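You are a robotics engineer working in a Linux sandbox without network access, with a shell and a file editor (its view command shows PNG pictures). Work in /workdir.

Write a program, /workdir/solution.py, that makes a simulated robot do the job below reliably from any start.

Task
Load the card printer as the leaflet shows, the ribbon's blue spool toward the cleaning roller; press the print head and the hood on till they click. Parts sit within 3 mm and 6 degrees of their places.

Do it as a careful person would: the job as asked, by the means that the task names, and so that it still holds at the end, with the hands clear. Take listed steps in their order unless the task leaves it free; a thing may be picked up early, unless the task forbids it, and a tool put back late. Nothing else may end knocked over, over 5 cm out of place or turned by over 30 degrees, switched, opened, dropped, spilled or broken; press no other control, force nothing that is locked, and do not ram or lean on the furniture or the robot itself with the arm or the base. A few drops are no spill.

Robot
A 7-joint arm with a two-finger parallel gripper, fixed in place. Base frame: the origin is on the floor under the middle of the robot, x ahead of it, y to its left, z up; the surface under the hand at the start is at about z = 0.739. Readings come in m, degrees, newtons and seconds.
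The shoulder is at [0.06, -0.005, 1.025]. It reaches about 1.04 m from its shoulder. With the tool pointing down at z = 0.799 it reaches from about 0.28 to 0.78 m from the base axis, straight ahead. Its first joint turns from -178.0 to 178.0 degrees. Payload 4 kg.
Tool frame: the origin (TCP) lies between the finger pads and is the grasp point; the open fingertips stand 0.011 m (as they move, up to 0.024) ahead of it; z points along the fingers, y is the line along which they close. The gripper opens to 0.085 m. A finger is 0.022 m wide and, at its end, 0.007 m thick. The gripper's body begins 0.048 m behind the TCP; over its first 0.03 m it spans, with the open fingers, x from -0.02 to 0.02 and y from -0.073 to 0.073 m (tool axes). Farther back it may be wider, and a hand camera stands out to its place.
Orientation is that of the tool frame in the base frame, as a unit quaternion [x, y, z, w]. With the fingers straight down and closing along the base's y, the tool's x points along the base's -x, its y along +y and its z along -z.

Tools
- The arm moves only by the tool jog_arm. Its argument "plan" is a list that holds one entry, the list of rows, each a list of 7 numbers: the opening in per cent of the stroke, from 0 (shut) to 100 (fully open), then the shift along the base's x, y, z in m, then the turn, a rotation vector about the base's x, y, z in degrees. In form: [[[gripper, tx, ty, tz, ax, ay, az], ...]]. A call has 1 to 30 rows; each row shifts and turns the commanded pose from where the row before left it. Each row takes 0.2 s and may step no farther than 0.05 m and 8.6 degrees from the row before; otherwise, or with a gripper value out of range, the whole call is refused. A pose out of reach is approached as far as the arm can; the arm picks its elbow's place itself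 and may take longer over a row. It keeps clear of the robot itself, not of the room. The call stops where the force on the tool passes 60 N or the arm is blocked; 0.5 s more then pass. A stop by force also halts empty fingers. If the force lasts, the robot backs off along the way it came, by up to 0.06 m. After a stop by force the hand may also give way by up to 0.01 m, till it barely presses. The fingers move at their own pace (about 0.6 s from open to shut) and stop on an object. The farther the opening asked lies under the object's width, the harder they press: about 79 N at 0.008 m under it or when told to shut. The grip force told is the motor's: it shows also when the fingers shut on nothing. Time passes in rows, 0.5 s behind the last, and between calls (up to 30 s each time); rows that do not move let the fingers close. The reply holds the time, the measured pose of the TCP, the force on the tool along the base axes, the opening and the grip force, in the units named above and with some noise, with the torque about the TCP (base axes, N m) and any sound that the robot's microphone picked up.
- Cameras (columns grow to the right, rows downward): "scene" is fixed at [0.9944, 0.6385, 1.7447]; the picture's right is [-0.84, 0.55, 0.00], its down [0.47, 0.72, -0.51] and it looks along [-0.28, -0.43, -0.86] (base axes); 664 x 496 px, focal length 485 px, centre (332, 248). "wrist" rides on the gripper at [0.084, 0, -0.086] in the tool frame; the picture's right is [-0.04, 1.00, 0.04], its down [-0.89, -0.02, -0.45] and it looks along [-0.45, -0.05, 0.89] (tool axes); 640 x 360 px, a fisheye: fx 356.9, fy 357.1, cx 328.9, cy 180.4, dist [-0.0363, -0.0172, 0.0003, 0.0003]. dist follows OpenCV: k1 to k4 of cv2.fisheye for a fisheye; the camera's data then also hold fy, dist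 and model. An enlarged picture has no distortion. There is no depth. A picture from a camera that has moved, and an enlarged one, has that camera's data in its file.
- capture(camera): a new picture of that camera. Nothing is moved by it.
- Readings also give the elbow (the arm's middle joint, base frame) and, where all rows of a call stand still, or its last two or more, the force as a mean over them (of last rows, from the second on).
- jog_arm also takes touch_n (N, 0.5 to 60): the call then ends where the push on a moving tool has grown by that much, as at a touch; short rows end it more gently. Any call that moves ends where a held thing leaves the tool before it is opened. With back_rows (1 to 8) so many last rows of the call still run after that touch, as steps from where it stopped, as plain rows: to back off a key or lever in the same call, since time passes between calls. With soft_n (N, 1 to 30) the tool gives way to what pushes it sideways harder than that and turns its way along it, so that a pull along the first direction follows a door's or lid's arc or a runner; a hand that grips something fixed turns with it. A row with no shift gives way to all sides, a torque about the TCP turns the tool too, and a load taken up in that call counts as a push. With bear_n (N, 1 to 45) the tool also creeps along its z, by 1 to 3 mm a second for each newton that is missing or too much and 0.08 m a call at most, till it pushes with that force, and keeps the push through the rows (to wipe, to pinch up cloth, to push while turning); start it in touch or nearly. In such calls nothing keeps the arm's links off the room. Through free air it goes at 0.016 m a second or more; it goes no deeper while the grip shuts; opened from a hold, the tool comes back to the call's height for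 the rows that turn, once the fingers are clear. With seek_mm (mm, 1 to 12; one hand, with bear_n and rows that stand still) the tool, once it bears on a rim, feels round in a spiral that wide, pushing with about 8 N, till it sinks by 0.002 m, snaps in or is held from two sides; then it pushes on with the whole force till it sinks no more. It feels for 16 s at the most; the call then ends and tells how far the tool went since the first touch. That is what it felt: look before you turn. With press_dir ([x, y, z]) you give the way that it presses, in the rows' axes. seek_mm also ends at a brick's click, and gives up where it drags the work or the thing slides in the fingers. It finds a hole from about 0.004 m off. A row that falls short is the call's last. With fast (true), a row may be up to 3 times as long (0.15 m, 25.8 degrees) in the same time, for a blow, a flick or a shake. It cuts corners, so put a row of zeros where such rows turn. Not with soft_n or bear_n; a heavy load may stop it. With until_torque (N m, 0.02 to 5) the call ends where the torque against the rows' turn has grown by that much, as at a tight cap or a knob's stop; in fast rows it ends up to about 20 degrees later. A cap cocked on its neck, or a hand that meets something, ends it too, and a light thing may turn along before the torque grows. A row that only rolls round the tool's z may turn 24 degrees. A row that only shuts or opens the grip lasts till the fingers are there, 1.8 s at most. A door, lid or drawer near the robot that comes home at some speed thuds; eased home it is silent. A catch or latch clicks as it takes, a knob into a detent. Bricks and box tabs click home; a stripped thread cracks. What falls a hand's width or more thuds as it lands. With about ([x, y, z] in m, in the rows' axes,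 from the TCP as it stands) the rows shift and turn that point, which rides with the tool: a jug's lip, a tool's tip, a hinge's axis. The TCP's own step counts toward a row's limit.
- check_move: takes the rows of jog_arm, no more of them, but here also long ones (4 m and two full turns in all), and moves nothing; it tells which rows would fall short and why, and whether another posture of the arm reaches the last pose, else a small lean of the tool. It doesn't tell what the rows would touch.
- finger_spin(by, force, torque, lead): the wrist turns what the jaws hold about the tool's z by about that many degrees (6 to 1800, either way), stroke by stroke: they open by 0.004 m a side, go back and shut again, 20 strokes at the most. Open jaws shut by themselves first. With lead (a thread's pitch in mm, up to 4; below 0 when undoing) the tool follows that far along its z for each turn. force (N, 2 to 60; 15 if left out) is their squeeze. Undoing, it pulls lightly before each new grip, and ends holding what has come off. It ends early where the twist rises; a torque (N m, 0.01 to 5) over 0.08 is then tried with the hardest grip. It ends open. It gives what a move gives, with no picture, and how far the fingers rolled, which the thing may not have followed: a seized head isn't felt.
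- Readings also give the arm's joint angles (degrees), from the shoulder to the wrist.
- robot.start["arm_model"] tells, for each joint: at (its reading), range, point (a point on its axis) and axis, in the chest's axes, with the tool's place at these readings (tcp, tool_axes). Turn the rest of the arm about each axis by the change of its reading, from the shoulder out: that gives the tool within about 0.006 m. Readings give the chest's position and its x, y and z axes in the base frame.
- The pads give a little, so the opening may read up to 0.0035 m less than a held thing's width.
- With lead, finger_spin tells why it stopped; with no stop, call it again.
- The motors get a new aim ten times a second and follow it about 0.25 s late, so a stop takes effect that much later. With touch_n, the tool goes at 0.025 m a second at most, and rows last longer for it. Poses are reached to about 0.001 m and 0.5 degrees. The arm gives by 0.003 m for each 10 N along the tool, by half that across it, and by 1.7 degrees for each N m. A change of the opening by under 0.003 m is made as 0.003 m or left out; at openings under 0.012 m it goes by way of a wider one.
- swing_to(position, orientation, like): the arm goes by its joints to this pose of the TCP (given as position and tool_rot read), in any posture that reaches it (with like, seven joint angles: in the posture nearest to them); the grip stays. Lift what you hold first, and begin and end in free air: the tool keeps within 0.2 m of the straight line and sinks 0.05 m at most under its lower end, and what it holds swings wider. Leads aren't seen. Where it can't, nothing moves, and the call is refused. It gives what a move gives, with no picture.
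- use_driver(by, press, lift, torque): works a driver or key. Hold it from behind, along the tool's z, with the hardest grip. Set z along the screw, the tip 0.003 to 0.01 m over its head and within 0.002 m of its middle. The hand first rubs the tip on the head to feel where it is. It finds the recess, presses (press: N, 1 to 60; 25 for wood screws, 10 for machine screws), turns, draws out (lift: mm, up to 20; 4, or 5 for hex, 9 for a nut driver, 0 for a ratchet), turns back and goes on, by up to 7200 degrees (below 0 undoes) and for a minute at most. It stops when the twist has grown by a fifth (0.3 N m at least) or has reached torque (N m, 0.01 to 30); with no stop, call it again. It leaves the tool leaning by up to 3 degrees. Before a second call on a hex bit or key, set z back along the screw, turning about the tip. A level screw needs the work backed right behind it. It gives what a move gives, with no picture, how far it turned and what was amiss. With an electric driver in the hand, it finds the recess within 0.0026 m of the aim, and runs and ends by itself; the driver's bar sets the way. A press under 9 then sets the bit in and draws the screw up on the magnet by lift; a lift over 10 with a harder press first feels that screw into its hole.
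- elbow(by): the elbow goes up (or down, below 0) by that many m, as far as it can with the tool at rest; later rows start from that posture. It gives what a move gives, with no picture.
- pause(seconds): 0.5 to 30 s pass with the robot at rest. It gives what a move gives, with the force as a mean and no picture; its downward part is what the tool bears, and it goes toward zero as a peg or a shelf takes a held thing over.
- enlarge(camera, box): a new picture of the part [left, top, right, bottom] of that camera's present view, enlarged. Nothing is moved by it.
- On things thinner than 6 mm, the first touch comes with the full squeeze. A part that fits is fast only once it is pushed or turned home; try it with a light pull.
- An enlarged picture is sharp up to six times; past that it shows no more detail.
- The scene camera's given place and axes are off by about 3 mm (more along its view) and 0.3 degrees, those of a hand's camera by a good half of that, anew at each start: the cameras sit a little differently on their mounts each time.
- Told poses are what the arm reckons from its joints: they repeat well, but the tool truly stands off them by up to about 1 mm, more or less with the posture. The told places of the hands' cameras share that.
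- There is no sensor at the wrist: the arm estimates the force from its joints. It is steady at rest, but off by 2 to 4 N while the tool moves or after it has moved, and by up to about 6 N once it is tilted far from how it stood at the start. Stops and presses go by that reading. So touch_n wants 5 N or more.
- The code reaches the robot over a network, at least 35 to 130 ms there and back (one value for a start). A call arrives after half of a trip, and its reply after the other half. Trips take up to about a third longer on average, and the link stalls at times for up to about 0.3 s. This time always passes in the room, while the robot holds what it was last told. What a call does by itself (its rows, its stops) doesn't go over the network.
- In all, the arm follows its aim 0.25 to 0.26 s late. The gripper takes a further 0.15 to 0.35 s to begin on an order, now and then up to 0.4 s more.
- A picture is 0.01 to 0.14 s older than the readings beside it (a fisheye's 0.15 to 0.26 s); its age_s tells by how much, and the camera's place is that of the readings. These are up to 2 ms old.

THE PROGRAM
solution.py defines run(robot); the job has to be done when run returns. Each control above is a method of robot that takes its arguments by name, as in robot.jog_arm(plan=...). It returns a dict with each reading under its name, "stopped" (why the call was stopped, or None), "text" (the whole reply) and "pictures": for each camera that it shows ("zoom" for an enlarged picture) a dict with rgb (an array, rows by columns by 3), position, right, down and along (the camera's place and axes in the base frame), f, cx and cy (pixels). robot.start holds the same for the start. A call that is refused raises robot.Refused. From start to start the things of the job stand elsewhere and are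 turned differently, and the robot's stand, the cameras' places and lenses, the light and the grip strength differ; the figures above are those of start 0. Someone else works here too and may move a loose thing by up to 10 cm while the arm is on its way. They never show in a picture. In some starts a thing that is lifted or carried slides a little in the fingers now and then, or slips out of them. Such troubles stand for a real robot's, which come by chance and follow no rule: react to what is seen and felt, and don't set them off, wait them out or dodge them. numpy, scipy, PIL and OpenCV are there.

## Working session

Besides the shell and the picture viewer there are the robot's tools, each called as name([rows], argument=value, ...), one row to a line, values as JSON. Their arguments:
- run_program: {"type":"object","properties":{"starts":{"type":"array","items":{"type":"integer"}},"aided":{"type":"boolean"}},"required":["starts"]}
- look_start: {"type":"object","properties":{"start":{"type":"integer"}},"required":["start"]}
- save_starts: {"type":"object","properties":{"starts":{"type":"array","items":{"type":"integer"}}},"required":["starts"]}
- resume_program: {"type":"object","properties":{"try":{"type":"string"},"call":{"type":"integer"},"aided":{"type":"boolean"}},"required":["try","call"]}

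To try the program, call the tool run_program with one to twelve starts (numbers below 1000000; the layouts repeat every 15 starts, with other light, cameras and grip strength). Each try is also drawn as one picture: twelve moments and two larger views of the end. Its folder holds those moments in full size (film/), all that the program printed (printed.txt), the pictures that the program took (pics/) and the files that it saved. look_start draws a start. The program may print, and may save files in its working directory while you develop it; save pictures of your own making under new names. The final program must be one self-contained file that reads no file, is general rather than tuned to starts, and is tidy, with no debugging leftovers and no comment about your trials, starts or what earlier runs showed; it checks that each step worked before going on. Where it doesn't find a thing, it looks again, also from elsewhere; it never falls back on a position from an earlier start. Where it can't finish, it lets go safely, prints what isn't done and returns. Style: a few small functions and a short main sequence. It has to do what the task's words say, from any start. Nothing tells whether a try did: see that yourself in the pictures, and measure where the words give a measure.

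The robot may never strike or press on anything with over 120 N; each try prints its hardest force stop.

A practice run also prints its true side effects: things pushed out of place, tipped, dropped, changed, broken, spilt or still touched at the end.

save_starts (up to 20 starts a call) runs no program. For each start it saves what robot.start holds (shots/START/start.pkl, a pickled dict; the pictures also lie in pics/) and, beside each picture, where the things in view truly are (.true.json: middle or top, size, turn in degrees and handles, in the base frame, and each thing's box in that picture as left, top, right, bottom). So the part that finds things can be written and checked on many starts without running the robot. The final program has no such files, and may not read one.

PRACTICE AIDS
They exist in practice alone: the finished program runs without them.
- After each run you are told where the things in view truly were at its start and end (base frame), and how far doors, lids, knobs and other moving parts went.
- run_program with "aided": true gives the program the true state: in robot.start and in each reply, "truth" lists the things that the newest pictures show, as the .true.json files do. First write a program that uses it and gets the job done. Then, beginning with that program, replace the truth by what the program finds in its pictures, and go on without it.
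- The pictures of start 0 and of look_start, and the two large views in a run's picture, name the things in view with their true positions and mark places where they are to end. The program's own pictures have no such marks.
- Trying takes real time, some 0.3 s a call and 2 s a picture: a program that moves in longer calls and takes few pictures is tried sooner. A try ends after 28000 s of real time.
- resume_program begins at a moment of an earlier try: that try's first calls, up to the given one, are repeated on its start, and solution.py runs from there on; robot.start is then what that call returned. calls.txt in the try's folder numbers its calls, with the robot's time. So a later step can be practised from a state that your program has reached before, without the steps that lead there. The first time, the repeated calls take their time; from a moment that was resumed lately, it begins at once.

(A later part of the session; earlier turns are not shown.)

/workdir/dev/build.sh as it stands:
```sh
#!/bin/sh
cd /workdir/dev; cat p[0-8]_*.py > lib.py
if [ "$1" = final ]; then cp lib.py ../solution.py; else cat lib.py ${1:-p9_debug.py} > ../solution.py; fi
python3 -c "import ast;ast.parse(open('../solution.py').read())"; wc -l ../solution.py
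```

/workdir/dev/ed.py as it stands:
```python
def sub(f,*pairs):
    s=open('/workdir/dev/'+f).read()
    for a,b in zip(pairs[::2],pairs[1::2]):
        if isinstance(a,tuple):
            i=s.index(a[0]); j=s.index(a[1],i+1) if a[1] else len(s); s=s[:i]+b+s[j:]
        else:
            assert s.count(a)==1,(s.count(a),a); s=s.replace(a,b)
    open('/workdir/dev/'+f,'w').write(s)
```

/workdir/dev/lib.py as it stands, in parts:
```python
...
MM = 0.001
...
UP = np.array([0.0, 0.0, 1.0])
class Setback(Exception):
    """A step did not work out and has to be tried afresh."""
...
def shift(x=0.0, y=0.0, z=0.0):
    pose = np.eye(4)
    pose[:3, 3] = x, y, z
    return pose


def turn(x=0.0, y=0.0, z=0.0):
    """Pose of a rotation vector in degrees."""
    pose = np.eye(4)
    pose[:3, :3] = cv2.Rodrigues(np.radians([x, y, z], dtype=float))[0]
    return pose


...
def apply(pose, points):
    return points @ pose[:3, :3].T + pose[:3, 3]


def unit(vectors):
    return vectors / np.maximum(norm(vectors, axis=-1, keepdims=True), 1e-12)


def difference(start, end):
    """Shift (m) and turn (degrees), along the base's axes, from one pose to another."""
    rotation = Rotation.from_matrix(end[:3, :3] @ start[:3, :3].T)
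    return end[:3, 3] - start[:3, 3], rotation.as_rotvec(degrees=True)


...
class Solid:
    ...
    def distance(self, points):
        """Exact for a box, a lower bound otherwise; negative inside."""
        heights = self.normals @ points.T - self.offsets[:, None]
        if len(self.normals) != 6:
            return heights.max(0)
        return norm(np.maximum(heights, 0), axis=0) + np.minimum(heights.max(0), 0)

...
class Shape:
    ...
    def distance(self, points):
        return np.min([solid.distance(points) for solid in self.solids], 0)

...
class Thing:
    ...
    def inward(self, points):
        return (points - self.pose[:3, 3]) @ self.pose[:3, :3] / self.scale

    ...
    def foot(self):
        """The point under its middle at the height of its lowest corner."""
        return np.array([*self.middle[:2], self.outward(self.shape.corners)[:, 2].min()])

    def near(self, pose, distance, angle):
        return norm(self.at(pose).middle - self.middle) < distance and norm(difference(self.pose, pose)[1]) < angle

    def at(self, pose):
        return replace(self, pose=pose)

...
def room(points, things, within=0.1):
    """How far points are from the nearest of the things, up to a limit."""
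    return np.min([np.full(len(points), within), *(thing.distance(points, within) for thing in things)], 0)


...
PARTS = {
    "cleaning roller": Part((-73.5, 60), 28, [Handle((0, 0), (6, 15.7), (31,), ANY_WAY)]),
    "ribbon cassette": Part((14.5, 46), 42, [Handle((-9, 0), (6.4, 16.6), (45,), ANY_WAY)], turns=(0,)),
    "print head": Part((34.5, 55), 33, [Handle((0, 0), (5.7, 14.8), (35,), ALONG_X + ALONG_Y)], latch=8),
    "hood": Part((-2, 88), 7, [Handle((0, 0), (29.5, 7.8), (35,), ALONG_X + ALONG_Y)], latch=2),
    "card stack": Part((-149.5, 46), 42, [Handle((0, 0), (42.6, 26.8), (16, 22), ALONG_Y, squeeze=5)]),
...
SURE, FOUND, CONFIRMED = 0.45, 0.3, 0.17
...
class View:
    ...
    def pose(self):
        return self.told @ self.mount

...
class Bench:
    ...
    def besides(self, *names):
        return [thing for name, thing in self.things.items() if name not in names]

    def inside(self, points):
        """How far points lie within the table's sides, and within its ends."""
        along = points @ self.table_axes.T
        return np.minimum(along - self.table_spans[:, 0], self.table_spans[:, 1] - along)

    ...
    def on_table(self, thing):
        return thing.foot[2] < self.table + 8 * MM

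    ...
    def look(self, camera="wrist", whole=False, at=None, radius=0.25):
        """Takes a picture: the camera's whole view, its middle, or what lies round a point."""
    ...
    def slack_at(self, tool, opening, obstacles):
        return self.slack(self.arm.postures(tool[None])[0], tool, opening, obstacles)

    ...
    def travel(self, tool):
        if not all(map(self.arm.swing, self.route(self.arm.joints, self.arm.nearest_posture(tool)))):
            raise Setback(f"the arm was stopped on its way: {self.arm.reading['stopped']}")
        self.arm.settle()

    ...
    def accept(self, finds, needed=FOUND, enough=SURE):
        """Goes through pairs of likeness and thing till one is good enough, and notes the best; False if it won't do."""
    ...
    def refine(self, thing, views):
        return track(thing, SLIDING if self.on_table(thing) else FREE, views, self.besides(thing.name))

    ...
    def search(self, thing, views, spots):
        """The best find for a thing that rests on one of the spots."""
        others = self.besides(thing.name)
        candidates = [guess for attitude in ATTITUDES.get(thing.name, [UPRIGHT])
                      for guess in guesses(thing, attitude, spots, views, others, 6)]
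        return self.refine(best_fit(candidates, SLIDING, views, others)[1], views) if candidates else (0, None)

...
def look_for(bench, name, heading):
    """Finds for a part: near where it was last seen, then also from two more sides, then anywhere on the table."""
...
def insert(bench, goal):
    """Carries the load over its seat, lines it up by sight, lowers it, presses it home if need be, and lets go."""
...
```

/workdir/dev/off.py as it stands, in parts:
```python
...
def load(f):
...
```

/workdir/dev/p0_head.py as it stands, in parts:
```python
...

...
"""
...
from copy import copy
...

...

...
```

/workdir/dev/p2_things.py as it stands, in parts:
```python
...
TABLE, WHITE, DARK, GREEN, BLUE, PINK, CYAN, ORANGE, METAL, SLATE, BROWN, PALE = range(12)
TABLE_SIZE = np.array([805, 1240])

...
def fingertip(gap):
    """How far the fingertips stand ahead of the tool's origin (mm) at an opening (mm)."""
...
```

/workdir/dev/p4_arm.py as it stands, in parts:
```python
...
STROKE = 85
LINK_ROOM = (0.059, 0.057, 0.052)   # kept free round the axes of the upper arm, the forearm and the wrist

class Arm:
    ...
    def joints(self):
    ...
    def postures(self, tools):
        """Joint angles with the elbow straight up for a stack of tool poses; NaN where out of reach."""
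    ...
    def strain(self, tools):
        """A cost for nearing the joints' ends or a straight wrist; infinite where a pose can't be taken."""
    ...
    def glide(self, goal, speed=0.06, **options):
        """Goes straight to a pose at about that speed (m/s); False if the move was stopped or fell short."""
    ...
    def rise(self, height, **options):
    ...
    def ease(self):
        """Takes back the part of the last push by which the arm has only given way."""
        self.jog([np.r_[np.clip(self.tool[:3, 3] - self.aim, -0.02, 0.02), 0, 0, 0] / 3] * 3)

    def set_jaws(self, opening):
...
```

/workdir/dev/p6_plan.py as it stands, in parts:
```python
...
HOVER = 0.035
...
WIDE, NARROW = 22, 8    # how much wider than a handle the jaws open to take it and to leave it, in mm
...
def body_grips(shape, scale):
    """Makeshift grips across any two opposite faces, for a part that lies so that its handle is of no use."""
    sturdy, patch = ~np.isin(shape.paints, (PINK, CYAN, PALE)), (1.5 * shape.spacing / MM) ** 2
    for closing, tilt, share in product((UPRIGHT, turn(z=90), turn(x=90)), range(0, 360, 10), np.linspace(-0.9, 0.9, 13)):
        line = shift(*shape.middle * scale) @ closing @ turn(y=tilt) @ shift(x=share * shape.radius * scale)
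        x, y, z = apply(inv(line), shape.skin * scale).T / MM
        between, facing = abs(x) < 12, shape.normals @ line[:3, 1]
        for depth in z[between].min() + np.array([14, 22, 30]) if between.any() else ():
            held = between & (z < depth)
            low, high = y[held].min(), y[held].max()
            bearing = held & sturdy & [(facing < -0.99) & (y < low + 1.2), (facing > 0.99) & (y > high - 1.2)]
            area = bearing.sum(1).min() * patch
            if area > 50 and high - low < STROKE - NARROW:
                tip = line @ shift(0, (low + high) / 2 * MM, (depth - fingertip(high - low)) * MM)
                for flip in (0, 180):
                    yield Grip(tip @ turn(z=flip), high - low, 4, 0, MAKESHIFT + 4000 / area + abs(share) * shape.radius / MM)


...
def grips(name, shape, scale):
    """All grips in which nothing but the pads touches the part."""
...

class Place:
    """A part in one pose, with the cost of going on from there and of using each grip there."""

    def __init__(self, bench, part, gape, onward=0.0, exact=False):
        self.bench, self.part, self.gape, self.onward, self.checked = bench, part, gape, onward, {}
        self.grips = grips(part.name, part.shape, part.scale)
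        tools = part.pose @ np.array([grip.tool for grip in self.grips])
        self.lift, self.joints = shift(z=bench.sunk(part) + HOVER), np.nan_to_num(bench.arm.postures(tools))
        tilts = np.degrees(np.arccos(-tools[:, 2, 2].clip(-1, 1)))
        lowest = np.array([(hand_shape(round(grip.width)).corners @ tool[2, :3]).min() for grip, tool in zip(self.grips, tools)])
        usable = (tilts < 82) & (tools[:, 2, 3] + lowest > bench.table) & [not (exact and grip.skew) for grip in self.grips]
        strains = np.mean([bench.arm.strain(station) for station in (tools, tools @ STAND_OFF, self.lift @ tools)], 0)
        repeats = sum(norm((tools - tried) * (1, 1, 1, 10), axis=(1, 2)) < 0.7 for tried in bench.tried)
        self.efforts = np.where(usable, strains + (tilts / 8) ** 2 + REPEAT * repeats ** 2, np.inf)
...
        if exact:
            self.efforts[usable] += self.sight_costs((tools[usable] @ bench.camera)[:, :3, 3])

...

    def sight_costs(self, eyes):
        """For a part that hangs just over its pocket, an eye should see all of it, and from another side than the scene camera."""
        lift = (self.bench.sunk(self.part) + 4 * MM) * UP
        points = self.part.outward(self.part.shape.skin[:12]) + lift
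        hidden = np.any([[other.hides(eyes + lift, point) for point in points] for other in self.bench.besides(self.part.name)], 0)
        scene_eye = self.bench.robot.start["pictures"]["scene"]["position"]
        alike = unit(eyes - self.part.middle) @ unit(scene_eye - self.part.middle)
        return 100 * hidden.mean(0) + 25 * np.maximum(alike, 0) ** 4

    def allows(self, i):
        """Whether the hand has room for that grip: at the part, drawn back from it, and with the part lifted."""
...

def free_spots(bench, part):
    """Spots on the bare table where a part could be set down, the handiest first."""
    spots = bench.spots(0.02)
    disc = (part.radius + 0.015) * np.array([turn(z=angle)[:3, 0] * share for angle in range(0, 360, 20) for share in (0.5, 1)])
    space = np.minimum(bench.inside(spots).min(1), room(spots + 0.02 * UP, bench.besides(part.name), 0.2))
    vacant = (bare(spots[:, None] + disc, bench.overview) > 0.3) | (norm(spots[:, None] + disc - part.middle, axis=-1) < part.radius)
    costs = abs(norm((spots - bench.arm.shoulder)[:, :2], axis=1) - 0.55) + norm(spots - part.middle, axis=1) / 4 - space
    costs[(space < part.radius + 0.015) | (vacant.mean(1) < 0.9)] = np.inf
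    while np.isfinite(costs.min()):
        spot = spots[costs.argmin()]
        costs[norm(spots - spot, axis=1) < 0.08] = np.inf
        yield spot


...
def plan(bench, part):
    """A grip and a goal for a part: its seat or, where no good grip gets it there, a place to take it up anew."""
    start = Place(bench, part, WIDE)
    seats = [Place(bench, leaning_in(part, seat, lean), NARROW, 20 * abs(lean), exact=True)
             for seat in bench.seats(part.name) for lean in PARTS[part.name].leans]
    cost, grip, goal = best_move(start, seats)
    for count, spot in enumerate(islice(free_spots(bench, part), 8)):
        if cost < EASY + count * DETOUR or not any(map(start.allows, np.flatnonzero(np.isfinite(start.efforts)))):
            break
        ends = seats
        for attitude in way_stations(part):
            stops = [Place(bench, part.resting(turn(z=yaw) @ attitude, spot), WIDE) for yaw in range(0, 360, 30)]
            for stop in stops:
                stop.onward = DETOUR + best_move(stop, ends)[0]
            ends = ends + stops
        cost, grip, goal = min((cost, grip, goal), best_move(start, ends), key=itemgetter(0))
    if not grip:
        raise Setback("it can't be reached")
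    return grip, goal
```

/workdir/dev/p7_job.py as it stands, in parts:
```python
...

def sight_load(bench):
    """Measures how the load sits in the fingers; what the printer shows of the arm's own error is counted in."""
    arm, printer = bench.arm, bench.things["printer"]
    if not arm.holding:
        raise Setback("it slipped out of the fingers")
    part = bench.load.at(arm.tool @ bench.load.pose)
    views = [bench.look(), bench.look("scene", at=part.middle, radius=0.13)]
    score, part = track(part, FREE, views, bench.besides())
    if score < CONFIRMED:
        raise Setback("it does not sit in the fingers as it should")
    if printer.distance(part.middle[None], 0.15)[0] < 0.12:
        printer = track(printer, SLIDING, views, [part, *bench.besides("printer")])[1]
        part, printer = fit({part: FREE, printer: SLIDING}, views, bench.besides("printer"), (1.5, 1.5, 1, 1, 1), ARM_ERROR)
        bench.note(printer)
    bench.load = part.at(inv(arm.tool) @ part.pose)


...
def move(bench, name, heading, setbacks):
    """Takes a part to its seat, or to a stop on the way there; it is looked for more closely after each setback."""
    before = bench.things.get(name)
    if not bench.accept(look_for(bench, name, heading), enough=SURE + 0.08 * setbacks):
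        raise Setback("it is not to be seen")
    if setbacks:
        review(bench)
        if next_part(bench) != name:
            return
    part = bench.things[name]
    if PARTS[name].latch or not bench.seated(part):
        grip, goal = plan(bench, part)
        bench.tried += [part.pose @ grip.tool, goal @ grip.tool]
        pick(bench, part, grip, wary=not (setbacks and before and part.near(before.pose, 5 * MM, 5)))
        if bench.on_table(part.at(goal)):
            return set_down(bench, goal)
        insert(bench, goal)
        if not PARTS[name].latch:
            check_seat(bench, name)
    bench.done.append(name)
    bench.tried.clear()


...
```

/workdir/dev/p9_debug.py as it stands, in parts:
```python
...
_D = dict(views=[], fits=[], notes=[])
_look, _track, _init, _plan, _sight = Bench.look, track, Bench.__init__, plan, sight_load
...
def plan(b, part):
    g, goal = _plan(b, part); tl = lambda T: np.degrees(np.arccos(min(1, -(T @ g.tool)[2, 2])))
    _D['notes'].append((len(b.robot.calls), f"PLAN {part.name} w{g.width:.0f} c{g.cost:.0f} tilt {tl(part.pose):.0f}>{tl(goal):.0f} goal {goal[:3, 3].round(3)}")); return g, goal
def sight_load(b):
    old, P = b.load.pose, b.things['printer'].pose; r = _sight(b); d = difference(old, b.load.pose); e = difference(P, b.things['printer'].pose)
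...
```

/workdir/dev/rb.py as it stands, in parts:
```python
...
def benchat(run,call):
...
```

```bash
cd /workdir/dev; export OMP_NUM_THREADS=1; python3 - <<'E'
from ed import sub
sub('p4_arm.py','(0.066, 0.058, 0.052)','(0.059, 0.057, 0.052)')
sub('p6_plan.py','''        if exact:
            self.efforts[usable] += self.sight''','''        self.efforts[usable] += self.crowding(*np.radians(self.joints[usable, :2].T))
        if exact:
            self.efforts[usable] += self.sight''',
'''    def sight_costs(''','''    def crowding(self, headings, leans):
        """A cost for passing the upper arm closely over the leaflet."""
        ways = np.c_[np.sin(leans) * np.cos(headings), np.sin(leans) * np.sin(headings), np.cos(leans)]
        spaces = [self.bench.things["leaflet"].distance(self.bench.arm.shoulder + length * ways)
                  for length in np.linspace(0.14, self.bench.arm.upper, 12)]
        return np.maximum(75 - np.min(spaces, 0) / MM, 0) ** 2 / 4

    def sight_costs(''')
E
./build.sh; cat > /tmp/q.py <<'E'
import sys; sys.path.insert(0,'/workdir/dev')
from rb import *
for run,c in (('036_start55',280),('036_start55',76),('036_start56',78)):
  b,d,nm=benchat(run,c); p=b.things['ribbon cassette']; print(p.pose[:2,3])
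  for dr in (-.03,-.02,-.01,-.005,0,.005,.01):
    q=p.at(shift(-dr*.72,-dr*.7)@p.pose); P=Place(b,q,WIDE); I=np.flatnonzero(np.isfinite(P.efforts)); A=[i for i in I if P.allows(i)]
    i=min(A,key=lambda i:P.efforts[i]+P.grips[i].cost,default=None)
    print(dr,len(A),i and (P.joints[i].round().tolist(),round(P.efforts[i]),round(P.grips[i].cost),P.grips[i].skew))
E
python3 /tmp/q.py; python3 tr.py 036_start59 166 190 | cut -c1-130; python3 tr.py 036_start60 258 272 | cut -c1-130
```

```text
1545 ../solution.py
[0.7837 0.7   ]
-0.03 0 None
-0.02 0 None
-0.01 0 None
-0.005 0 None
0 0 None
0.005 5 ([42.0, 84.0, 0.0, 31.0, 90.0, -7.0, -87.0], 134, 130, -30)
0.01 14 ([42.0, 84.0, 0.0, 27.0, -35.0, 11.0, 38.0], 106, 121, -30)
[0.7193 0.7472]
-0.03 0 None
-0.02 0 None
-0.01 3 ([47.0, 84.0, 0.0, 31.0, 86.0, -2.0, -85.0], 122, 156, -30)
-0.005 8 ([48.0, 84.0, 0.0, 27.0, -14.0, 9.0, 15.0], 94, 141, -30)
0 16 ([48.0, 83.0, 0.0, 29.0, -15.0, 8.0, 17.0], 82, 121, -30)
0.005 29 ([48.0, 82.0, 0.0, 32.0, -19.0, 7.0, 20.0], 76, 121, -30)
0.01 45 ([41.0, 83.0, 0.0, 34.0, 90.0, -22.0, -79.0], 85, 82, -15)
[0.6732 0.7626]
-0.03 0 None
-0.02 0 None
-0.01 0 None
-0.005 7 ([50.0, 79.0, 0.0, 41.0, -88.0, 4.0, 90.0], 124, 45, 0)
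0 16 ([50.0, 79.0, 0.0, 37.0, -22.0, 10.0, 24.0], 97, 42, 0)
0.005 25 ([50.0, 78.0, 0.0, 39.0, -25.0, 9.0, 27.0], 75, 42, 0)
0.01 40 ([50.0, 77.0, 0.0, 40.0, -26.0, 8.0, 28.0], 70, 32, 0)
166 glide<press [-0.6 -0.2 -3.0] g18 [603.6 231.8 848.0] F[-3.1 0.6 36.6] gap30.4/89 
167 glide<press [-0.5 -0.3 -3.0] g18 [603.7 231.6 847.9] F[-2.7 -0.4 40.3] gap30.4/89 
168 glide<press [-0.5 -0.1 -3.0] g18 [603.7 231.6 847.7] F[-4.6 1.1 46.4] gap30.4/88 
169 glide<press [-0.8 -0.2 -2.2] g18 [603.7 231.6 847.5] F[-2.7 1.2 48.5] gap30.4/88 
170 glide<press [-0.4 -0.1 -1.5] g18 [603.7 231.6 847.1] F[-2.6 2.1 50.7] gap30.4/89 
171 glide<press [-0.5 -0.1 -1.5] g18 [603.8 231.5 846.7] F[-2.0 0.1 50.8] gap30.4/89 
172 glide<press [-0.3 -0.2 -1.5] g18 [604.1 231.5 846.5] F[-0.4 -0.2 51.5] gap30.4/89 
173 glide<press [-0.2 -0.1 -1.5] g18 [604.2 231.4 846.3] F[-2.0 1.8 54.3] gap30.4/89 
174 ease<goes_home [7.0 3.0 20.0] g18 [604.9 231.1 846.3] F[-6.5 -2.4 25.5] gap30.4/89 
175 feel_round<lower [0.0 0.0 0.0] g18 [605.3 230.4 846.4] F[1.1 0.9 1.2] gap30.4/88 stopped in row 3: it sank and bears again, or
176 swing_to<feel_round<lower  [605.8 230.1 846.8] F[2.8 -0.2 1.4] gap30.4/89 
177 ease<goes_home [0.5 -0.3 0.4] g18 [605.8 230.1 846.8] F[0.8 -0.1 1.8] gap30.4/88 
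178 ease<let_go [0.0 0.0 0.0] g18 [605.8 230.1 846.7] F[0.7 1.1 2.2] gap30.4/89 
179 settle<set_jaws [0.0 0.0 0.0] g38 [605.8 230.0 846.7] F[0.6 1.0 1.5] gap38.2/0 
180 glide<let_go [-43.5 25.3 32.7] g38 [562.7 255.5 880.4] F[1.4 1.2 2.3] gap38.2/0 
181 swing_to<swing<travel  [342.3 398.4 953.6] F[-0.3 0.3 -0.5] gap38.2/0 
182 settle<travel [0.0 0.0 0.0] g38 [342.1 397.9 953.2] F[0.5 0.1 -0.8] gap38.2/0 
   fit hood [50, 51] 0.78 [1.0 -0.1 -0.0] [0.0 0.0 -0.1]
   184 PLAN hood w60 c12 tilt 0>0 goal [0.65 0.2 0.82]
185 settle<set_jaws [0.0 0.0 0.0] g82 [342.1 397.9 953.1] F[0.5 0.2 -0.9] gap82.3/0 
186 swing_to<swing<travel  [370.0 424.3 849.3] F[-0.1 2.3 0.0] gap82.3/0 
187 settle<travel [0.0 0.0 0.0] g82 [370.0 424.3 849.3] F[0.0 2.2 0.0] gap82.3/0 
   fit hood [52] 0.52 [0.9 -0.1 0.0] [-0.0 -0.0 -0.0]
189 glide<pick [1.7 -0.6 -60.0] g82 [371.4 423.8 789.2] F[0.2 0.8 1.2] gap82.3/0 
   fit hood [53] 0.46 [-0.6 -0.3 -0.0] [0.0 0.0 0.0]
   fit card weight [76, 77] 0.57 [0.1 -0.2 0.3] [-0.7 -0.0 0.5]
   fit printer [76, 77] 0.34 [0.0 0.1 0.0] [-0.0 -0.0 -0.0]
   258 SIGHT in hand [0.43 0.1 0.14] [-0.01 0.49 -0.43] printer [ 0.02 -0.05] -0.02
259 glide<line_up [0.1 0.6 -0.8] g10 [723.4 7.1 869.7] F[-1.3 -0.2 -0.4] gap22.4/81 
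260 glide<line_up [-0.7 -0.1 -0.5] g10 [721.9 7.5 868.6] F[-1.4 -0.8 0.6] gap22.4/80 
261 glide<line_up [0.8 -0.5 0.6] g10 [722.9 6.7 869.0] F[-1.2 -1.1 -0.5] gap22.4/81 
262 glide<lower [-0.2 0.3 -11.8] g10 [723.1 6.8 861.6] F[-0.2 -1.0 4.9] gap22.4/81 
263 glide<press [0.1 -0.1 -1.6] g10 [723.3 6.8 861.5] F[-2.2 -0.4 7.5] gap22.4/80 
264 glide<press [-0.1 0.1 -1.5] g10 [723.2 6.7 861.6] F[-1.1 -0.9 8.6] gap22.4/81 
265 glide<press [0.0 0.0 -1.5] g10 [723.3 6.7 861.6] F[-1.8 -1.0 11.0] gap22.4/80 
266 ease<goes_home [0.3 -0.2 8.6] g10 [723.1 6.6 861.9] F[-1.7 0.0 -1.1] gap22.4/81 
267 feel_round<lower [0.0 0.0 0.0] g10 [720.9 6.8 862.2] F[-1.9 -2.8 6.8] gap22.1/81 
268 swing_to<feel_round<lower  [720.9 7.1 862.1] F[-2.6 -0.8 0.9] gap22.1/80 
269 ease<goes_home [0.0 0.3 -0.1] g10 [720.9 7.0 862.1] F[-2.6 -0.5 0.8] gap22.1/80 
270 ease<let_go [0.0 -0.1 0.0] g10 [720.9 6.9 862.2] F[-2.6 -0.6 0.7] gap22.1/81 
271 settle<set_jaws [0.0 0.0 0.0] g30 [720.9 6.9 862.3] F[-2.5 -1.2 1.1] gap30.0/0 
272 glide<let_go [-7.5 23.3 54.8] g30 [713.6 30.4 917.5] F[-1.5 -1.0 0.1] gap30.0/0 
```

```bash
cd /workdir/dev; export OMP_NUM_THREADS=1; python3 tr.py 036_start59 145 166 | cut -c1-150 | grep -v "^   fit"; python3 tr.py 036_start59 | grep -i -E "heard|PLAN print" | cut -c1-200; python3 - <<'E'
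import pickle,re,glob,numpy as np
for r in sorted(glob.glob('/workdir/runs/03*/log.pkl')):
    d=pickle.load(open(r,'rb')); o=[]
    for i,c in enumerate(d['calls'],1):
        if 'snap' in c[2].get('heard',''):
            t=[t for k,t in d['notes'] if k<i and 'PLAN' in t][-1]
            o.append(f"{t.split(' w')[0][-4:]} {re.search(r'>(\d+)',t)[1]}deg {c[3][2]} F{d['calls'][i-2][2].get('wrist_force',[0,0,0])[2]:.0f}")
    print(r[14:26],o)
E
```

```text
145 swing_to<swing<travel  [603.9 232.5 965.5] F[0.2 -0.5 0.4] gap30.4/89 
146 swing_to<swing<travel  [604.9 231.8 915.6] F[0.0 -0.1 -0.3] gap30.4/89 
147 settle<travel [0.0 0.0 0.0] g18 [605.1 231.7 915.8] F[0.1 -0.1 -0.2] gap30.4/89 
   149 SIGHT in hand [ 1.77 -0.16 1.17] [0.69 0.91 0.13] printer [0.08 0.09] 0.08
150 glide<insert [-0.4 -0.6 -3.0] g18 [604.6 231.0 912.6] F[-0.8 0.4 1.2] gap30.4/88 
151 glide<insert [0.1 0.1 -24.8] g18 [605.0 231.3 887.9] F[-1.5 -0.3 1.0] gap30.4/89 
   153 SIGHT in hand [ 0.18 -0.09 -1.02] [0.48 1.06 0.36] printer [-0.02 0.09] -0.07
154 glide<line_up [-0.4 -0.0 -1.9] g18 [603.9 231.1 886.4] F[0.0 2.1 0.3] gap30.4/89 
155 glide<line_up [0.7 0.2 -0.4] g18 [604.3 231.0 885.8] F[-0.5 1.5 0.8] gap30.4/89 
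156 glide<lower [0.3 0.3 -40.8] g18 [604.9 230.9 855.3] F[-0.2 0.2 1.6] gap30.4/89 stopped in row 15: the force on the tool changed by as much 
157 glide<press [-0.0 -0.2 -3.0] g18 [604.6 231.3 855.0] F[-2.6 -0.1 6.3] gap30.4/89 
158 glide<press [-0.4 -0.2 -3.0] g18 [604.2 231.7 854.7] F[-6.1 0.4 11.0] gap30.4/89 
159 glide<press [-0.8 -0.2 -3.0] g18 [603.2 232.4 852.8] F[-4.2 2.6 11.7] gap30.4/88 
160 glide<press [-0.7 0.2 -3.0] g18 [603.5 231.7 849.1] F[-1.4 -0.2 10.0] gap30.4/89 
161 glide<press [-0.4 -0.1 -3.0] g18 [603.6 231.6 848.9] F[-3.2 0.9 16.2] gap30.4/89 
162 glide<press [-0.5 -0.2 -3.0] g18 [603.6 231.7 848.8] F[-3.1 1.5 20.1] gap30.4/88 
163 glide<press [-0.5 -0.1 -3.0] g18 [603.7 231.8 848.4] F[-3.1 -0.4 21.6] gap30.4/88 
164 glide<press [-0.4 -0.2 -3.0] g18 [603.7 231.8 848.2] F[-1.8 -0.1 26.3] gap30.4/89 
165 glide<press [-0.3 -0.1 -3.0] g18 [603.6 231.8 848.2] F[-3.5 -0.2 31.5] gap30.4/88 
166 glide<press [-0.6 -0.2 -3.0] g18 [603.6 231.8 848.0] F[-3.1 0.6 36.6] gap30.4/89 
   110 PLAN print head w30 c17 tilt 2>0 goal [ 0.61 -0.02 0.74]
   132 PLAN print head w30 c29 tilt 35>55 goal [0.62 0.22 0.79]
175 feel_round<lower [0.0 0.0 0.0] g18 [605.3 230.4 846.4] F[1.1 0.9 1.2] gap30.4/88 stopped in row 3: it sank and bears again, or is held from t heard: snap
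217 glide<press [-0.7 -0.3 -3.0] g48 [651.9 199.4 877.9] F[-1.1 -0.1 32.5] gap60.8/89  heard: snap
032_start46/ ['head 0deg press F38', 'hood 0deg lower F-1']
032_start47/ ['head 60deg press F7', 'hood 0deg press F25']
032_start49/ ['head 45deg press F32', 'hood 0deg press F8']
032_start905 ['head 0deg press F9', 'hood 10deg press F33']
032_start906 ['head 0deg press F11', 'hood 0deg press F13']
032_start910 ['head 10deg press F8', 'hood 10deg press F35']
033_start50/ ['head 0deg press F7', 'hood 10deg press F34']
033_start51/ ['head 0deg press F21', 'hood 0deg press F10']
033_start52/ ['head 40deg press F18', 'hood 0deg press F30']
033_start53/ ['head 30deg lower F-0', 'hood 0deg press F37']
033_start54/ ['head 35deg press F16', 'hood 5deg press F34']
033_start55/ ['head 10deg press F10', 'hood 5deg lower F0']
036_start55/ []
036_start56/ ['head 5deg lower F-0', 'hood 5deg press F34']
036_start57/ ['head 45deg press F22', 'hood 0deg press F18']
036_start58/ ['head 0deg press F9', 'hood 5deg press F17']
036_start59/ ['head 55deg lower F26', 'hood 0deg press F31']
036_start60/ ['head 65deg press F40', 'hood 0deg press F11']
```

```bash
cd /workdir/dev; export OMP_NUM_THREADS=1; grep -c "def drag" p7_job.py; python3 - <<'E'
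from ed import sub
sub('p4_arm.py','np.clip(self.tool[:3, 3] - self.aim, -0.02, 0.02)','self.tool[:3, 3] - self.aim')
sub('p2_things.py','TABLE_SIZE =','DELICATE = (PINK, CYAN, PALE)   # the ribbon and the roller\'s tacky face\nTABLE_SIZE =')
sub('p6_plan.py','(PINK, CYAN, PALE))','DELICATE)',
'''    if not grip:
        raise Setback("it can't be reached")
    return grip, goal
''','''    return grip, goal


def drag_way(bench, part):
    """A shift over the table that takes a part toward easy reach and away from other things."""
    ways = 0.06 * np.array([turn(z=angle)[:3, 0] for angle in range(0, 360, 20)])
    points, others = part.outward(part.shape.skin[:300]), bench.besides(part.name)
    spaces = np.array([[room(points + share * way, others, 0.04).min() for share in np.linspace(0, 1, 5)] for way in ways])
    barred = (spaces.min(1) < np.minimum(spaces[:, 0] - MM, 5 * MM)) | (bench.inside(part.middle + ways).min(1) < part.radius)
    return ways[np.argmin(awkwardness(bench, part.middle + ways) - spaces[:, -1] + barred)]


def plan_drag(bench, part):
    """A pose in which the shut fingers bear on a part's top, and the shift by which they can slide it without tipping it."""
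    shape, way, others = part.shape, drag_way(bench, part), bench.besides(part.name)
    skin, outward = part.outward(shape.skin), part.middle - bench.arm.shoulder
    bearings = part.inward(skin + (skin[:, 2:] - part.foot[2]) * (unit(way) - UP) / 2)
    steady = (abs(bearings - shape.middle) < shape.size / 2).all(1) & (shape.normals @ part.pose[2, :3] > 0.95)
    options = list(product(skin[steady & ~np.isin(shape.paints, DELICATE)][:80], range(10, 81, 5), (0, 180)))
    if options and bench.on_table(part):
        tools = np.array([shift(*top) @ turn(z=np.degrees(np.arctan2(outward[1], outward[0]))) @ turn(y=-tilt) @ turn(x=180)
                          @ shift(11 * MM, 0, -fingertip(0) * MM) @ turn(z=flip) for top, tilt, flip in options])
        costs = bench.arm.strain(tools) + bench.arm.strain(shift(*way) @ tools) + crowding(bench, tools)
        costs += [(tilt / 8) ** 2 + norm((top - part.middle)[:2]) / MM for top, tilt, _ in options]
        for tool in tools[np.argsort(costs)[:np.isfinite(costs).sum()]]:
            if all(bench.slack_at(shift(*step) @ tool, 0, things) > 0 for step, things in ((4 * MM * UP, [*others, part]), (way, others))):
                return tool, way
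    raise Setback("it can't be reached")
''',
'''abs(norm((spots - bench.arm.shoulder)[:, :2], axis=1) - 0.55) + norm''','awkwardness(bench, spots) + norm',
'def free_spots','''def awkwardness(bench, spots):
    """How far spots are from the arm's handiest reach."""
    return abs(norm((spots - bench.arm.shoulder)[:, :2], axis=1) - 0.55)


def free_spots''',
('    def crowding(','    def sight_costs('),'',
'self.crowding(*np.radians(self.joints[usable, :2].T))','crowding(bench, tools)[usable]',
'class Place:','''def crowding(bench, tools):
    """A cost for poses in which the upper arm passes closely over the leaflet."""
    headings, leans = np.radians(np.nan_to_num(bench.arm.postures(tools)[:, :2].T))
    ways = np.c_[np.sin(leans) * np.cos(headings), np.sin(leans) * np.sin(headings), np.cos(leans)]
    spaces = [bench.things["leaflet"].distance(bench.arm.shoulder + length * ways) for length in np.linspace(0.14, bench.arm.upper, 12)]
    return np.maximum(75 - np.min(spaces, 0) / MM, 0) ** 2 / 4


class Place:''',
'''a place to take it up anew."""''','''a place to take it up anew.

    Both are None if no grip will do.
    """''')
sub('p7_job.py','''        grip, goal = plan(bench, part)
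''','''        grip, goal = plan(bench, part)
        if not grip:
            return drag(bench, *plan_drag(bench, part))
''','def sight_load','''def drag(bench, tool, way):
    """Slides a part that can't be gripped where it lies over the table, with the shut fingers bearing on its top."""
    arm = bench.arm
    arm.set_jaws(0)
    bench.travel(shift(z=HOVER) @ tool)
    arm.glide(shift(z=-2 * MM) @ tool, touch_n=8)
    arm.glide(shift(*way) @ arm.tool, speed=0.012, bear_n=8, press_dir=[0, 0, -1])
    arm.rise(HOVER)


def sight_load''')
E
./build.sh; cat > /tmp/q.py <<'E'
import sys; sys.path.insert(0,'/workdir/dev')
from rb import *
for run,c in (('036_start55',280),('036_start55',76),('036_start56',78)):
  b,d,nm=benchat(run,c); p=b.things['ribbon cassette']; print(p.pose[:2,3])
  for dr in (0,.02,.03,.04,.05,.06):
    q=p.at(shift(dr*.72,dr*.7)@p.pose); t0=time.time()
    try: T,w=plan_drag(b,q); print(dr,b.arm.postures(T[None])[0].round(),(q.inward(apply(T,np.array([0,0,.024])))*1e3).round(),w.round(2),round(time.time()-t0))
    except Setback as e: print(dr,e,round(time.time()-t0)); break
E
python3 /tmp/q.py
```

```text
0
1592 ../solution.py
[0.7837 0.7   ]
0 [ 44.  82.   0.  39.   1. -10.  -1.] [-6.  2. 76.] [-0.06  0.    0.  ] 0
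0.02 [44. 84.  0. 32. -1. -7.  1.] [-10.   9.  76.] [-0.06  0.02  0.  ] 0
0.03 it can't be reached 0
[0.7193 0.7472]
0 [ 48.  81.   0.  41.   1. -12.  -1.] [-2. -2. 76.] [-0.06 -0.02  0.  ] 0
0.02 [ 49.  82.   0.  38.  -1. -10.   1.] [-10.   9.  76.] [-0.06 -0.02  0.  ] 0
0.03 [49. 84.  0. 34. -3. -7.  3.] [-10.  13.  76.] [-0.06 -0.02  0.  ] 0
0.04 it can't be reached 0
[0.6732 0.7626]
0 [52. 78.  0. 46. -2. -8.  2.] [-4. -2. 76.] [-0.03 -0.05  0.  ] 0
0.02 it can't be reached 0
```

```bash
cd /workdir/dev; export OMP_NUM_THREADS=1; sed -i 's/DELICATE)\]\[:80\]/DELICATE)][:200]/' p6_plan.py; python3 - <<'E'
from ed import sub
sub('p9_debug.py',"    g, goal = _plan(b, part); tl","    g, goal = _plan(b, part)\n    if not g: _D['notes'].append((len(b.robot.calls), f'PLAN {part.name} none')); return g, goal\n    tl")
E
./build.sh; python3 /tmp/q.py | grep -B1 "can't"; cat > p9_drag.txt <<'E'
def load_printer(b):
    for n in PARTS:
        try:
            b.accept(look_for(b, n, 0)); p = b.things[n]; T, w = plan_drag(b, p); c = len(b.robot.calls); drag(b, T, w); b.accept(look_for(b, n, 0)); e = difference(p.pose, b.things[n].pose)
            print(n[-6:], c, 'tilt', round(np.degrees(np.arccos(-T[2, 2]))), (w[:2] * 1e3).round(), (e[0][:2] * 1e3).round(), e[1].round())
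        except Setback as s: print(n, s)
E
cat p9_debug.py p9_drag.txt > /tmp/p9d.py; ./build.sh /tmp/p9d.py
```

```text
1594 ../solution.py
0.02 [44. 84.  0. 32. -1. -7.  1.] [-10.   9.  76.] [-0.06  0.02  0.  ] 0
0.03 it can't be reached 0
--
0.03 [49. 84.  0. 34. -3. -7.  3.] [-10.  13.  76.] [-0.06 -0.02  0.  ] 0
0.04 it can't be reached 0
--
0 [52. 78.  0. 46. -2. -8.  2.] [-4. -2. 76.] [-0.03 -0.05  0.  ] 0
0.02 it can't be reached 1
1600 ../solution.py
```

run_program(starts=[55,56], aided=true)

```text
start 55: the program ran to its end; ended at 354 s after 149 calls; force stops 0; side effects: none; picture: runs/037_start55/film.png
truly, at the start (base frame, m): cleaning roller middle [0.516, 0.036, 0.76], turned -122.0 degrees; ribbon cassette middle [0.72, 0.749, 0.769], turned 80.0 degrees; blank card stack middle [0.643, -0.138, 0.754], turned 144.0 degrees; card weight middle [0.708, 0.594, 0.749], turned -132.0 degrees; card catcher middle [0.507, 0.236, 0.753], turned 60.0 degrees; print head middle [0.417, -0.12, 0.744], turned 10.0 degrees; printer hood middle [0.42, 0.532, 0.764], turned -109.0 degrees; card printer leaflet middle [0.346, 0.174, 0.862], turned 86.0 degrees; print head rest middle [0.523, -0.077, 0.744], turned 92.0 degrees; card printer middle [0.699, 0.266, 0.783], turned 64.0 degrees
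truly, at the end (base frame, m): cleaning roller middle [0.574, 0.016, 0.76], turned -122.0 degrees; ribbon cassette middle [0.665, 0.728, 0.769], turned 79.0 degrees; blank card stack middle [0.601, -0.175, 0.754], turned 147.0 degrees; card weight middle [0.665, 0.559, 0.749], turned -132.0 degrees; card catcher middle [0.56, 0.346, 0.753], turned 60.0 degrees; print head middle [0.448, -0.171, 0.744], turned 8.0 degrees; printer hood middle [0.451, 0.481, 0.764], turned -111.0 degrees; card printer middle [0.699, 0.266, 0.783], turned 64.0 degrees; card printer leaflet middle [0.346, 0.174, 0.862], turned 86.0 degrees
roller 44 tilt 10 [ 56. -21.] [ 57. -20.] [0. 0. 0.]
ssette 58 tilt 70 [-56. -21.] [-55. -22.] [-0. -0. -1.]
t head 74 tilt 10 [ 30. -52.] [ 31. -52.] [ 0.  0. -2.]
hood 91 tilt 10 [ 30. -52.] [ 31. -50.] [ 0.  0. -2.]
 stack 106 tilt 10 [-46. -39.] [-42. -36.] [  -0.    0. -178.]
weight 121 tilt 35 [-46. -39.] [-43. -35.] [   0.    0. -178.]
atcher 136 tilt 10 [30. 52.] [ 53. 110.] [   0.   -0. -179.]
Not done: cleaning roller, ribbon cassette, print head, hood, card stack, card weight, card catcher
AUDIT roller -205,3,-61/-6,0 ssette 386,233,-46/15,0  stack -287,-105,-47/83,0 weight 401,159,-86/-16,0 atcher -145,160,-16/-4,0 t head -538,34,-75/-56,88 hood 87,317,-90/5,0 leaflet 5/-1 leant [] seeks [] maxF 10

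start 56: the program ran to its end; ended at 352 s after 154 calls; force stops 0; side effects: none; picture: runs/037_start56/film.png
truly, at the start (base frame, m): cleaning roller middle [0.771, -0.027, 0.753], turned 82.0 degrees; ribbon cassette middle [0.673, 0.763, 0.761], turned -35.0 degrees; blank card stack middle [0.76, 0.034, 0.748], turned 6.0 degrees; card weight middle [0.549, 0.604, 0.743], turned -132.0 degrees; card catcher middle [0.489, 0.13, 0.747], turned 111.0 degrees; print head middle [0.601, -0.137, 0.739], turned -1.0 degrees; printer hood middle [0.384, 0.549, 0.757], turned -151.0 degrees; card printer leaflet middle [0.312, 0.181, 0.873], turned 93.0 degrees
truly, at the end (base frame, m): cleaning roller middle [0.718, -0.046, 0.753], turned 82.0 degrees; ribbon cassette middle [0.641, 0.71, 0.761], turned -34.0 degrees; blank card stack middle [0.705, 0.054, 0.748], turned 6.0 degrees; card weight middle [0.507, 0.567, 0.743], turned -132.0 degrees; card catcher middle [0.545, 0.11, 0.747], turned 110.0 degrees; print head middle [0.575, -0.19, 0.739], turned -3.0 degrees; printer hood middle [0.331, 0.533, 0.757], turned -153.0 degrees; print head rest middle [0.511, 0.01, 0.753], turned 74.0 degrees
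roller 44 tilt 10 [-56. -21.] [-53. -20.] [ 0.  0. -0.]
ssette 60 tilt 65 [-30. -52.] [-32. -53.] [-0.  0.  0.]
t head 79 tilt 10 [-30. -52.] [-26. -53.] [-0.  0. -1.]
hood 97 tilt 10 [-56. -21.] [-52. -16.] [  0.   0. 178.]
 stack 112 tilt 10 [-56.  21.] [-55.  20.] [   0.   -0. -180.]
weight 126 tilt 20 [-46. -39.] [-44. -38.] [ 0. -0. -1.]
atcher 140 tilt 10 [ 56. -21.] [ 56. -20.] [-0. -0. -1.]
Not done: cleaning roller, ribbon cassette, print head, hood, card stack, card weight, card catcher
AUDIT roller -338,-98,-57/-7,0 ssette 334,-8,-44/237,0  stack -167,-83,-44/-83,0 weight 342,124,-79/-41,0 atcher -398,78,-15/21,0 t head -586,42,-69/88,88 hood 167,299,-83/-62,0 leaflet 3/-1 leant [] seeks [] maxF 9
```

```bash
cd /workdir/dev; export OMP_NUM_THREADS=1; python3 - <<'E'
from ed import sub
sub('p7_job.py',('def drag(','    arm.glide(shift(*way)'),'''def drag(bench, part):
    """Slides a part that can't be gripped where it lies over the table, with the shut fingers bearing on its top."""
    arm, (tool, way) = bench.arm, plan_drag(bench, part)
    arm.set_jaws(0)
    bench.travel(shift(z=HOVER) @ tool)
    score, seen = bench.refine(part, [bench.look(), bench.look("scene", at=part.middle)])
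    if score < CONFIRMED or not seen.near(part.pose, 10 * MM, 10):
        raise Setback("it no longer lies where it was seen")
    arm.glide(shift(z=-2 * MM) @ seen.pose @ inv(part.pose) @ tool, touch_n=8)
''','drag(bench, *plan_drag(bench, part))','drag(bench, part)')
import pickle
d=pickle.load(open('/workdir/runs/037_start55/log.pkl','rb')); last=None
for i,c in enumerate(d['calls'],1):
    T=c[2].get('truth') or []
    for t in (T['things'] if isinstance(T,dict) else T):
        if t['name']=='card catcher' and t['centre']!=last: last=t['centre']; print(i,c[3][:4],last)
E
./build.sh; python3 tr.py 037_start55 136 145 | cut -c1-130
```

```text
1 ['jog', 'glide', 'rise', 'find_table'] [0.507, 0.236, 0.753]
138 ['swing_to', 'swing', 'travel', 'drag'] [0.528, 0.294, 0.753]
141 ['jog', 'glide', 'drag', 'load_printer'] [0.529, 0.294, 0.754]
142 ['jog', 'glide', 'drag', 'load_printer'] [0.56, 0.346, 0.753]
1597 ../solution.py
   fit card catcher [37, 38] 0.63 [0.5 0.5 -0.0] [-0.0 0.0 -0.7]
137 settle<set_jaws [0.0 0.0 0.0] g0 [476.2 250.7 943.7] F[-1.6 -0.7 -0.7] gap0.0/22 
138 swing_to<swing<travel  [527.9 243.7 836.0] F[-3.1 -1.6 0.8] gap0.0/21 
139 swing_to<swing<travel  [514.9 237.4 799.3] F[-1.6 -1.2 0.2] gap0.0/22 
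140 settle<travel [0.0 0.0 0.0] g0 [514.6 237.1 799.7] F[-2.6 0.1 -0.2] gap0.0/21 
141 glide<drag [0.8 -0.9 -37.0] g0 [516.0 237.5 793.8] F[-1.5 -0.5 -0.5] gap0.0/22 stopped in row 2: the force on the tool changed
142 glide<drag [30.0 52.0 0.0] g0 [546.7 289.5 793.0] F[-2.2 -1.2 9.2] gap0.0/32 
143 glide<rise [0.0 0.0 35.0] g0 [544.9 289.6 822.3] F[-1.3 -3.4 -1.0] gap0.0/22 
144 swing_to<swing<travel  [476.9 251.4 943.6] F[-1.8 -0.2 0.8] gap0.0/22 
145 settle<travel [0.0 0.0 0.0] g0 [476.9 251.3 943.3] F[-1.8 -0.2 0.8] gap0.0/21 
```

run_program(starts=[61,62,63,64,65,66], aided=true)

```text
start 61: the program ran to its end; ended at 758 s after 377 calls; force stops 0; side effects: none; picture: runs/038_start61/film.png
truly, at the start (base frame, m): cleaning roller middle [0.763, -0.152, 0.766], turned -63.0 degrees; ribbon cassette middle [0.587, 0.497, 0.773], turned -48.0 degrees; blank card stack middle [0.605, -0.142, 0.76], turned 16.0 degrees; card weight middle [0.544, 0.103, 0.755], turned 154.0 degrees; card catcher middle [0.831, 0.33, 0.759], turned 108.0 degrees; print head middle [0.66, -0.357, 0.751], turned 28.0 degrees; printer hood middle [0.5, 0.287, 0.77], turned -113.0 degrees; card printer leaflet middle [0.366, -0.049, 0.866], turned 91.0 degrees; card printer middle [0.705, 0.149, 0.787], turned 96.0 degrees; print head rest middle [0.579, -0.247, 0.751], turned 48.0 degrees
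truly, at the end (base frame, m): blank card stack middle [0.719, 0.01, 0.803], turned 96.0 degrees; card weight middle [0.719, 0.01, 0.834], turned 96.0 degrees; card catcher middle [0.691, 0.291, 0.774], turned 96.0 degrees; printer hood middle [0.705, 0.147, 0.852], turned -84.0 degrees; card printer middle [0.705, 0.149, 0.787], turned 96.0 degrees
The printer is loaded.
AUDIT roller 0,0,0/0,0 ssette 0,0,0/0,0  stack 0,1,0/0,0 weight 0,1,0/0,0 atcher 0,-1,0/0,0 t head 0,0,1/0,0 hood 0,0,0/0,0 leaflet 2/-1 leant [] seeks [] maxF 20

start 62: the program ran to its end; ended at 671 s after 349 calls; force stops 0; side effects: none; picture: runs/038_start62/film.png
truly, at the start (base frame, m): cleaning roller middle [0.591, -0.458, 0.767], turned -25.0 degrees; ribbon cassette middle [0.659, 0.427, 0.775], turned 147.0 degrees; blank card stack middle [0.464, -0.003, 0.76], turned -97.0 degrees; card weight middle [0.837, 0.21, 0.755], turned 98.0 degrees; card catcher middle [0.661, -0.315, 0.759], turned 102.0 degrees; print head middle [0.478, -0.23, 0.75], turned 138.0 degrees; printer hood middle [0.466, 0.188, 0.771], turned 84.0 degrees; card printer leaflet middle [0.31, -0.138, 0.875], turned 87.0 degrees; print head rest middle [0.498, -0.434, 0.75], turned 90.0 degrees; card printer middle [0.663, 0.012, 0.79], turned 104.0 degrees
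truly, at the end (base frame, m): blank card stack middle [0.698, -0.138, 0.808], turned -76.0 degrees; card weight middle [0.7, -0.138, 0.842], turned 103.0 degrees; card catcher middle [0.626, 0.164, 0.776], turned -77.0 degrees; printer hood middle [0.663, 0.01, 0.861], turned 104.0 degrees; card printer middle [0.663, 0.012, 0.79], turned 104.0 degrees
ribbon cassette: it no longer lies where it was seen
card catcher: it met something above its seat
The printer is loaded.
AUDIT roller 0,0,0/-1,0 ssette -1,0,0/-1,0  stack -1,2,0/0,0 weight -1,0,0/-1,0 atcher 0,-1,0/-1,0 t head 0,-1,0/0,0 hood 0,0,0/0,0 leaflet 1/-3 leant [] seeks [] maxF 32

start 63: the program ran to its end; ended at 675 s after 331 calls; force stops 0; side effects: none; picture: runs/038_start63/film.png
truly, at the start (base frame, m): cleaning roller middle [0.698, -0.286, 0.77], turned 78.0 degrees; ribbon cassette middle [0.762, 0.323, 0.778], turned 7.0 degrees; blank card stack middle [0.473, 0.026, 0.764], turned 113.0 degrees; card weight middle [0.626, -0.387, 0.759], turned 178.0 degrees; card catcher middle [0.639, 0.369, 0.763], turned 95.0 degrees; print head middle [0.519, -0.29, 0.754], turned 38.0 degrees; printer hood middle [0.384, 0.267, 0.774], turned -58.0 degrees; card printer leaflet middle [0.301, -0.127, 0.885], turned 88.0 degrees; card printer middle [0.634, -0.032, 0.792], turned 100.0 degrees
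truly, at the end (base frame, m): blank card stack middle [0.662, -0.18, 0.81], turned -80.0 degrees; card weight middle [0.662, -0.18, 0.843], turned -80.0 degrees; card catcher middle [0.606, 0.121, 0.779], turned 100.0 degrees; printer hood middle [0.634, -0.033, 0.863], turned -80.0 degrees; card printer middle [0.634, -0.031, 0.792], turned 100.0 degrees
ribbon cassette: it no longer lies where it was seen
The printer is loaded.
AUDIT roller 0,-1,0/1,0 ssette 1,0,0/0,0  stack -1,-2,1/0,0 weight -1,-2,0/0,0 atcher 0,1,1/0,0 t head 1,0,0/0,1 hood 0,0,1/0,0 leaflet 4/1 leant [] seeks [] maxF 35

start 64: the program ran to its end; ended at 608 s after 311 calls; force stops 0; side effects: none; picture: runs/038_start64/film.png
truly, at the start (base frame, m): cleaning roller middle [0.646, -0.183, 0.759], turned 130.0 degrees; ribbon cassette middle [0.567, 0.396, 0.767], turned -109.0 degrees; blank card stack middle [0.48, -0.114, 0.753], turned -102.0 degrees; card weight middle [0.705, 0.356, 0.748], turned -45.0 degrees; card catcher middle [0.766, -0.202, 0.752], turned 13.0 degrees; print head middle [0.593, -0.372, 0.743], turned -13.0 degrees; printer hood middle [0.394, 0.3, 0.763], turned -74.0 degrees; card printer leaflet middle [0.314, -0.038, 0.871], turned 88.0 degrees; card printer middle [0.62, 0.084, 0.781], turned 88.0 degrees
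truly, at the end (base frame, m): blank card stack middle [0.614, -0.065, 0.798], turned 88.0 degrees; card weight middle [0.614, -0.063, 0.831], turned -93.0 degrees; card catcher middle [0.626, 0.235, 0.768], turned -92.0 degrees; printer hood middle [0.62, 0.082, 0.85], turned -92.0 degrees; card printer middle [0.62, 0.084, 0.781], turned 88.0 degrees
card stack: it did not come up with the hand
The printer is loaded.
AUDIT roller 0,1,0/0,0 ssette 1,1,0/0,0  stack -1,1,-1/0,0 weight 1,1,0/-1,0 atcher 0,-1,0/0,0 t head 0,0,0/0,1 hood 0,0,0/0,0 leaflet 3/1 leant [] seeks [] maxF 19

start 65: the program ran to its end; ended at 682 s after 338 calls; force stops 0; side effects: none; picture: runs/038_start65/film.png
truly, at the start (base frame, m): cleaning roller middle [0.763, -0.07, 0.759], turned 40.0 degrees; ribbon cassette middle [0.422, 0.406, 0.767], turned -94.0 degrees; blank card stack middle [0.601, -0.111, 0.754], turned 138.0 degrees; card weight middle [0.472, 0.199, 0.749], turned 99.0 degrees; card catcher middle [0.555, 0.444, 0.753], turned -176.0 degrees; print head middle [0.462, -0.028, 0.744], turned 29.0 degrees; printer hood middle [0.466, 0.611, 0.763], turned -23.0 degrees; card printer leaflet middle [0.307, 0.05, 0.877], turned 88.0 degrees; print head rest middle [0.538, -0.169, 0.744], turned 49.0 degrees; card printer middle [0.669, 0.149, 0.781], turned 58.0 degrees
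truly, at the end (base frame, m): card weight middle [0.595, 0.028, 0.829], turned 58.0 degrees; card catcher middle [0.746, 0.273, 0.768], turned -122.0 degrees; printer hood middle [0.668, 0.148, 0.847], turned -121.0 degrees; card printer middle [0.669, 0.149, 0.781], turned 58.0 degrees
The printer is loaded.
AUDIT roller 0,-1,0/0,0 ssette 1,0,0/0,0  stack 1,-1,1/1,0 weight 1,-1,0/0,0 atcher 0,0,1/0,0 t head 0,0,0/0,0 hood 1,0,0/1,0 leaflet 6/-10 leant [] seeks [] maxF 21

start 66: the program ran to its end; ended at 648 s after 324 calls; force stops 0; side effects: none; picture: runs/038_start66/film.png
truly, at the start (base frame, m): cleaning roller middle [0.616, 0.243, 0.774], turned -76.0 degrees; ribbon cassette middle [0.82, -0.364, 0.782], turned -134.0 degrees; blank card stack middle [0.783, 0.13, 0.768], turned -51.0 degrees; card weight middle [0.779, -0.099, 0.763], turned -1.0 degrees; card catcher middle [0.641, -0.368, 0.767], turned 8.0 degrees; print head middle [0.492, 0.166, 0.758], turned -33.0 degrees; printer hood middle [0.467, -0.454, 0.778], turned -169.0 degrees
truly, at the end (base frame, m): blank card stack middle [0.559, 0.054, 0.815], turned -70.0 degrees; card weight middle [0.559, 0.055, 0.849], turned -70.0 degrees; card catcher middle [0.663, -0.238, 0.783], turned -70.0 degrees; printer hood middle [0.609, -0.088, 0.869], turned -70.0 degrees; card printer middle [0.61, -0.09, 0.797], turned -70.0 degrees
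ribbon cassette: it no longer lies where it was seen
The printer is loaded.
AUDIT roller -1,1,1/0,0 ssette 0,1,1/0,0  stack 1,1,0/0,0 weight 0,2,0/0,0 atcher 1,-1,0/0,0 t head 0,0,2/0,1 hood 0,0,1/0,0 leaflet 5/-6 leant [] seeks [] maxF 41
```

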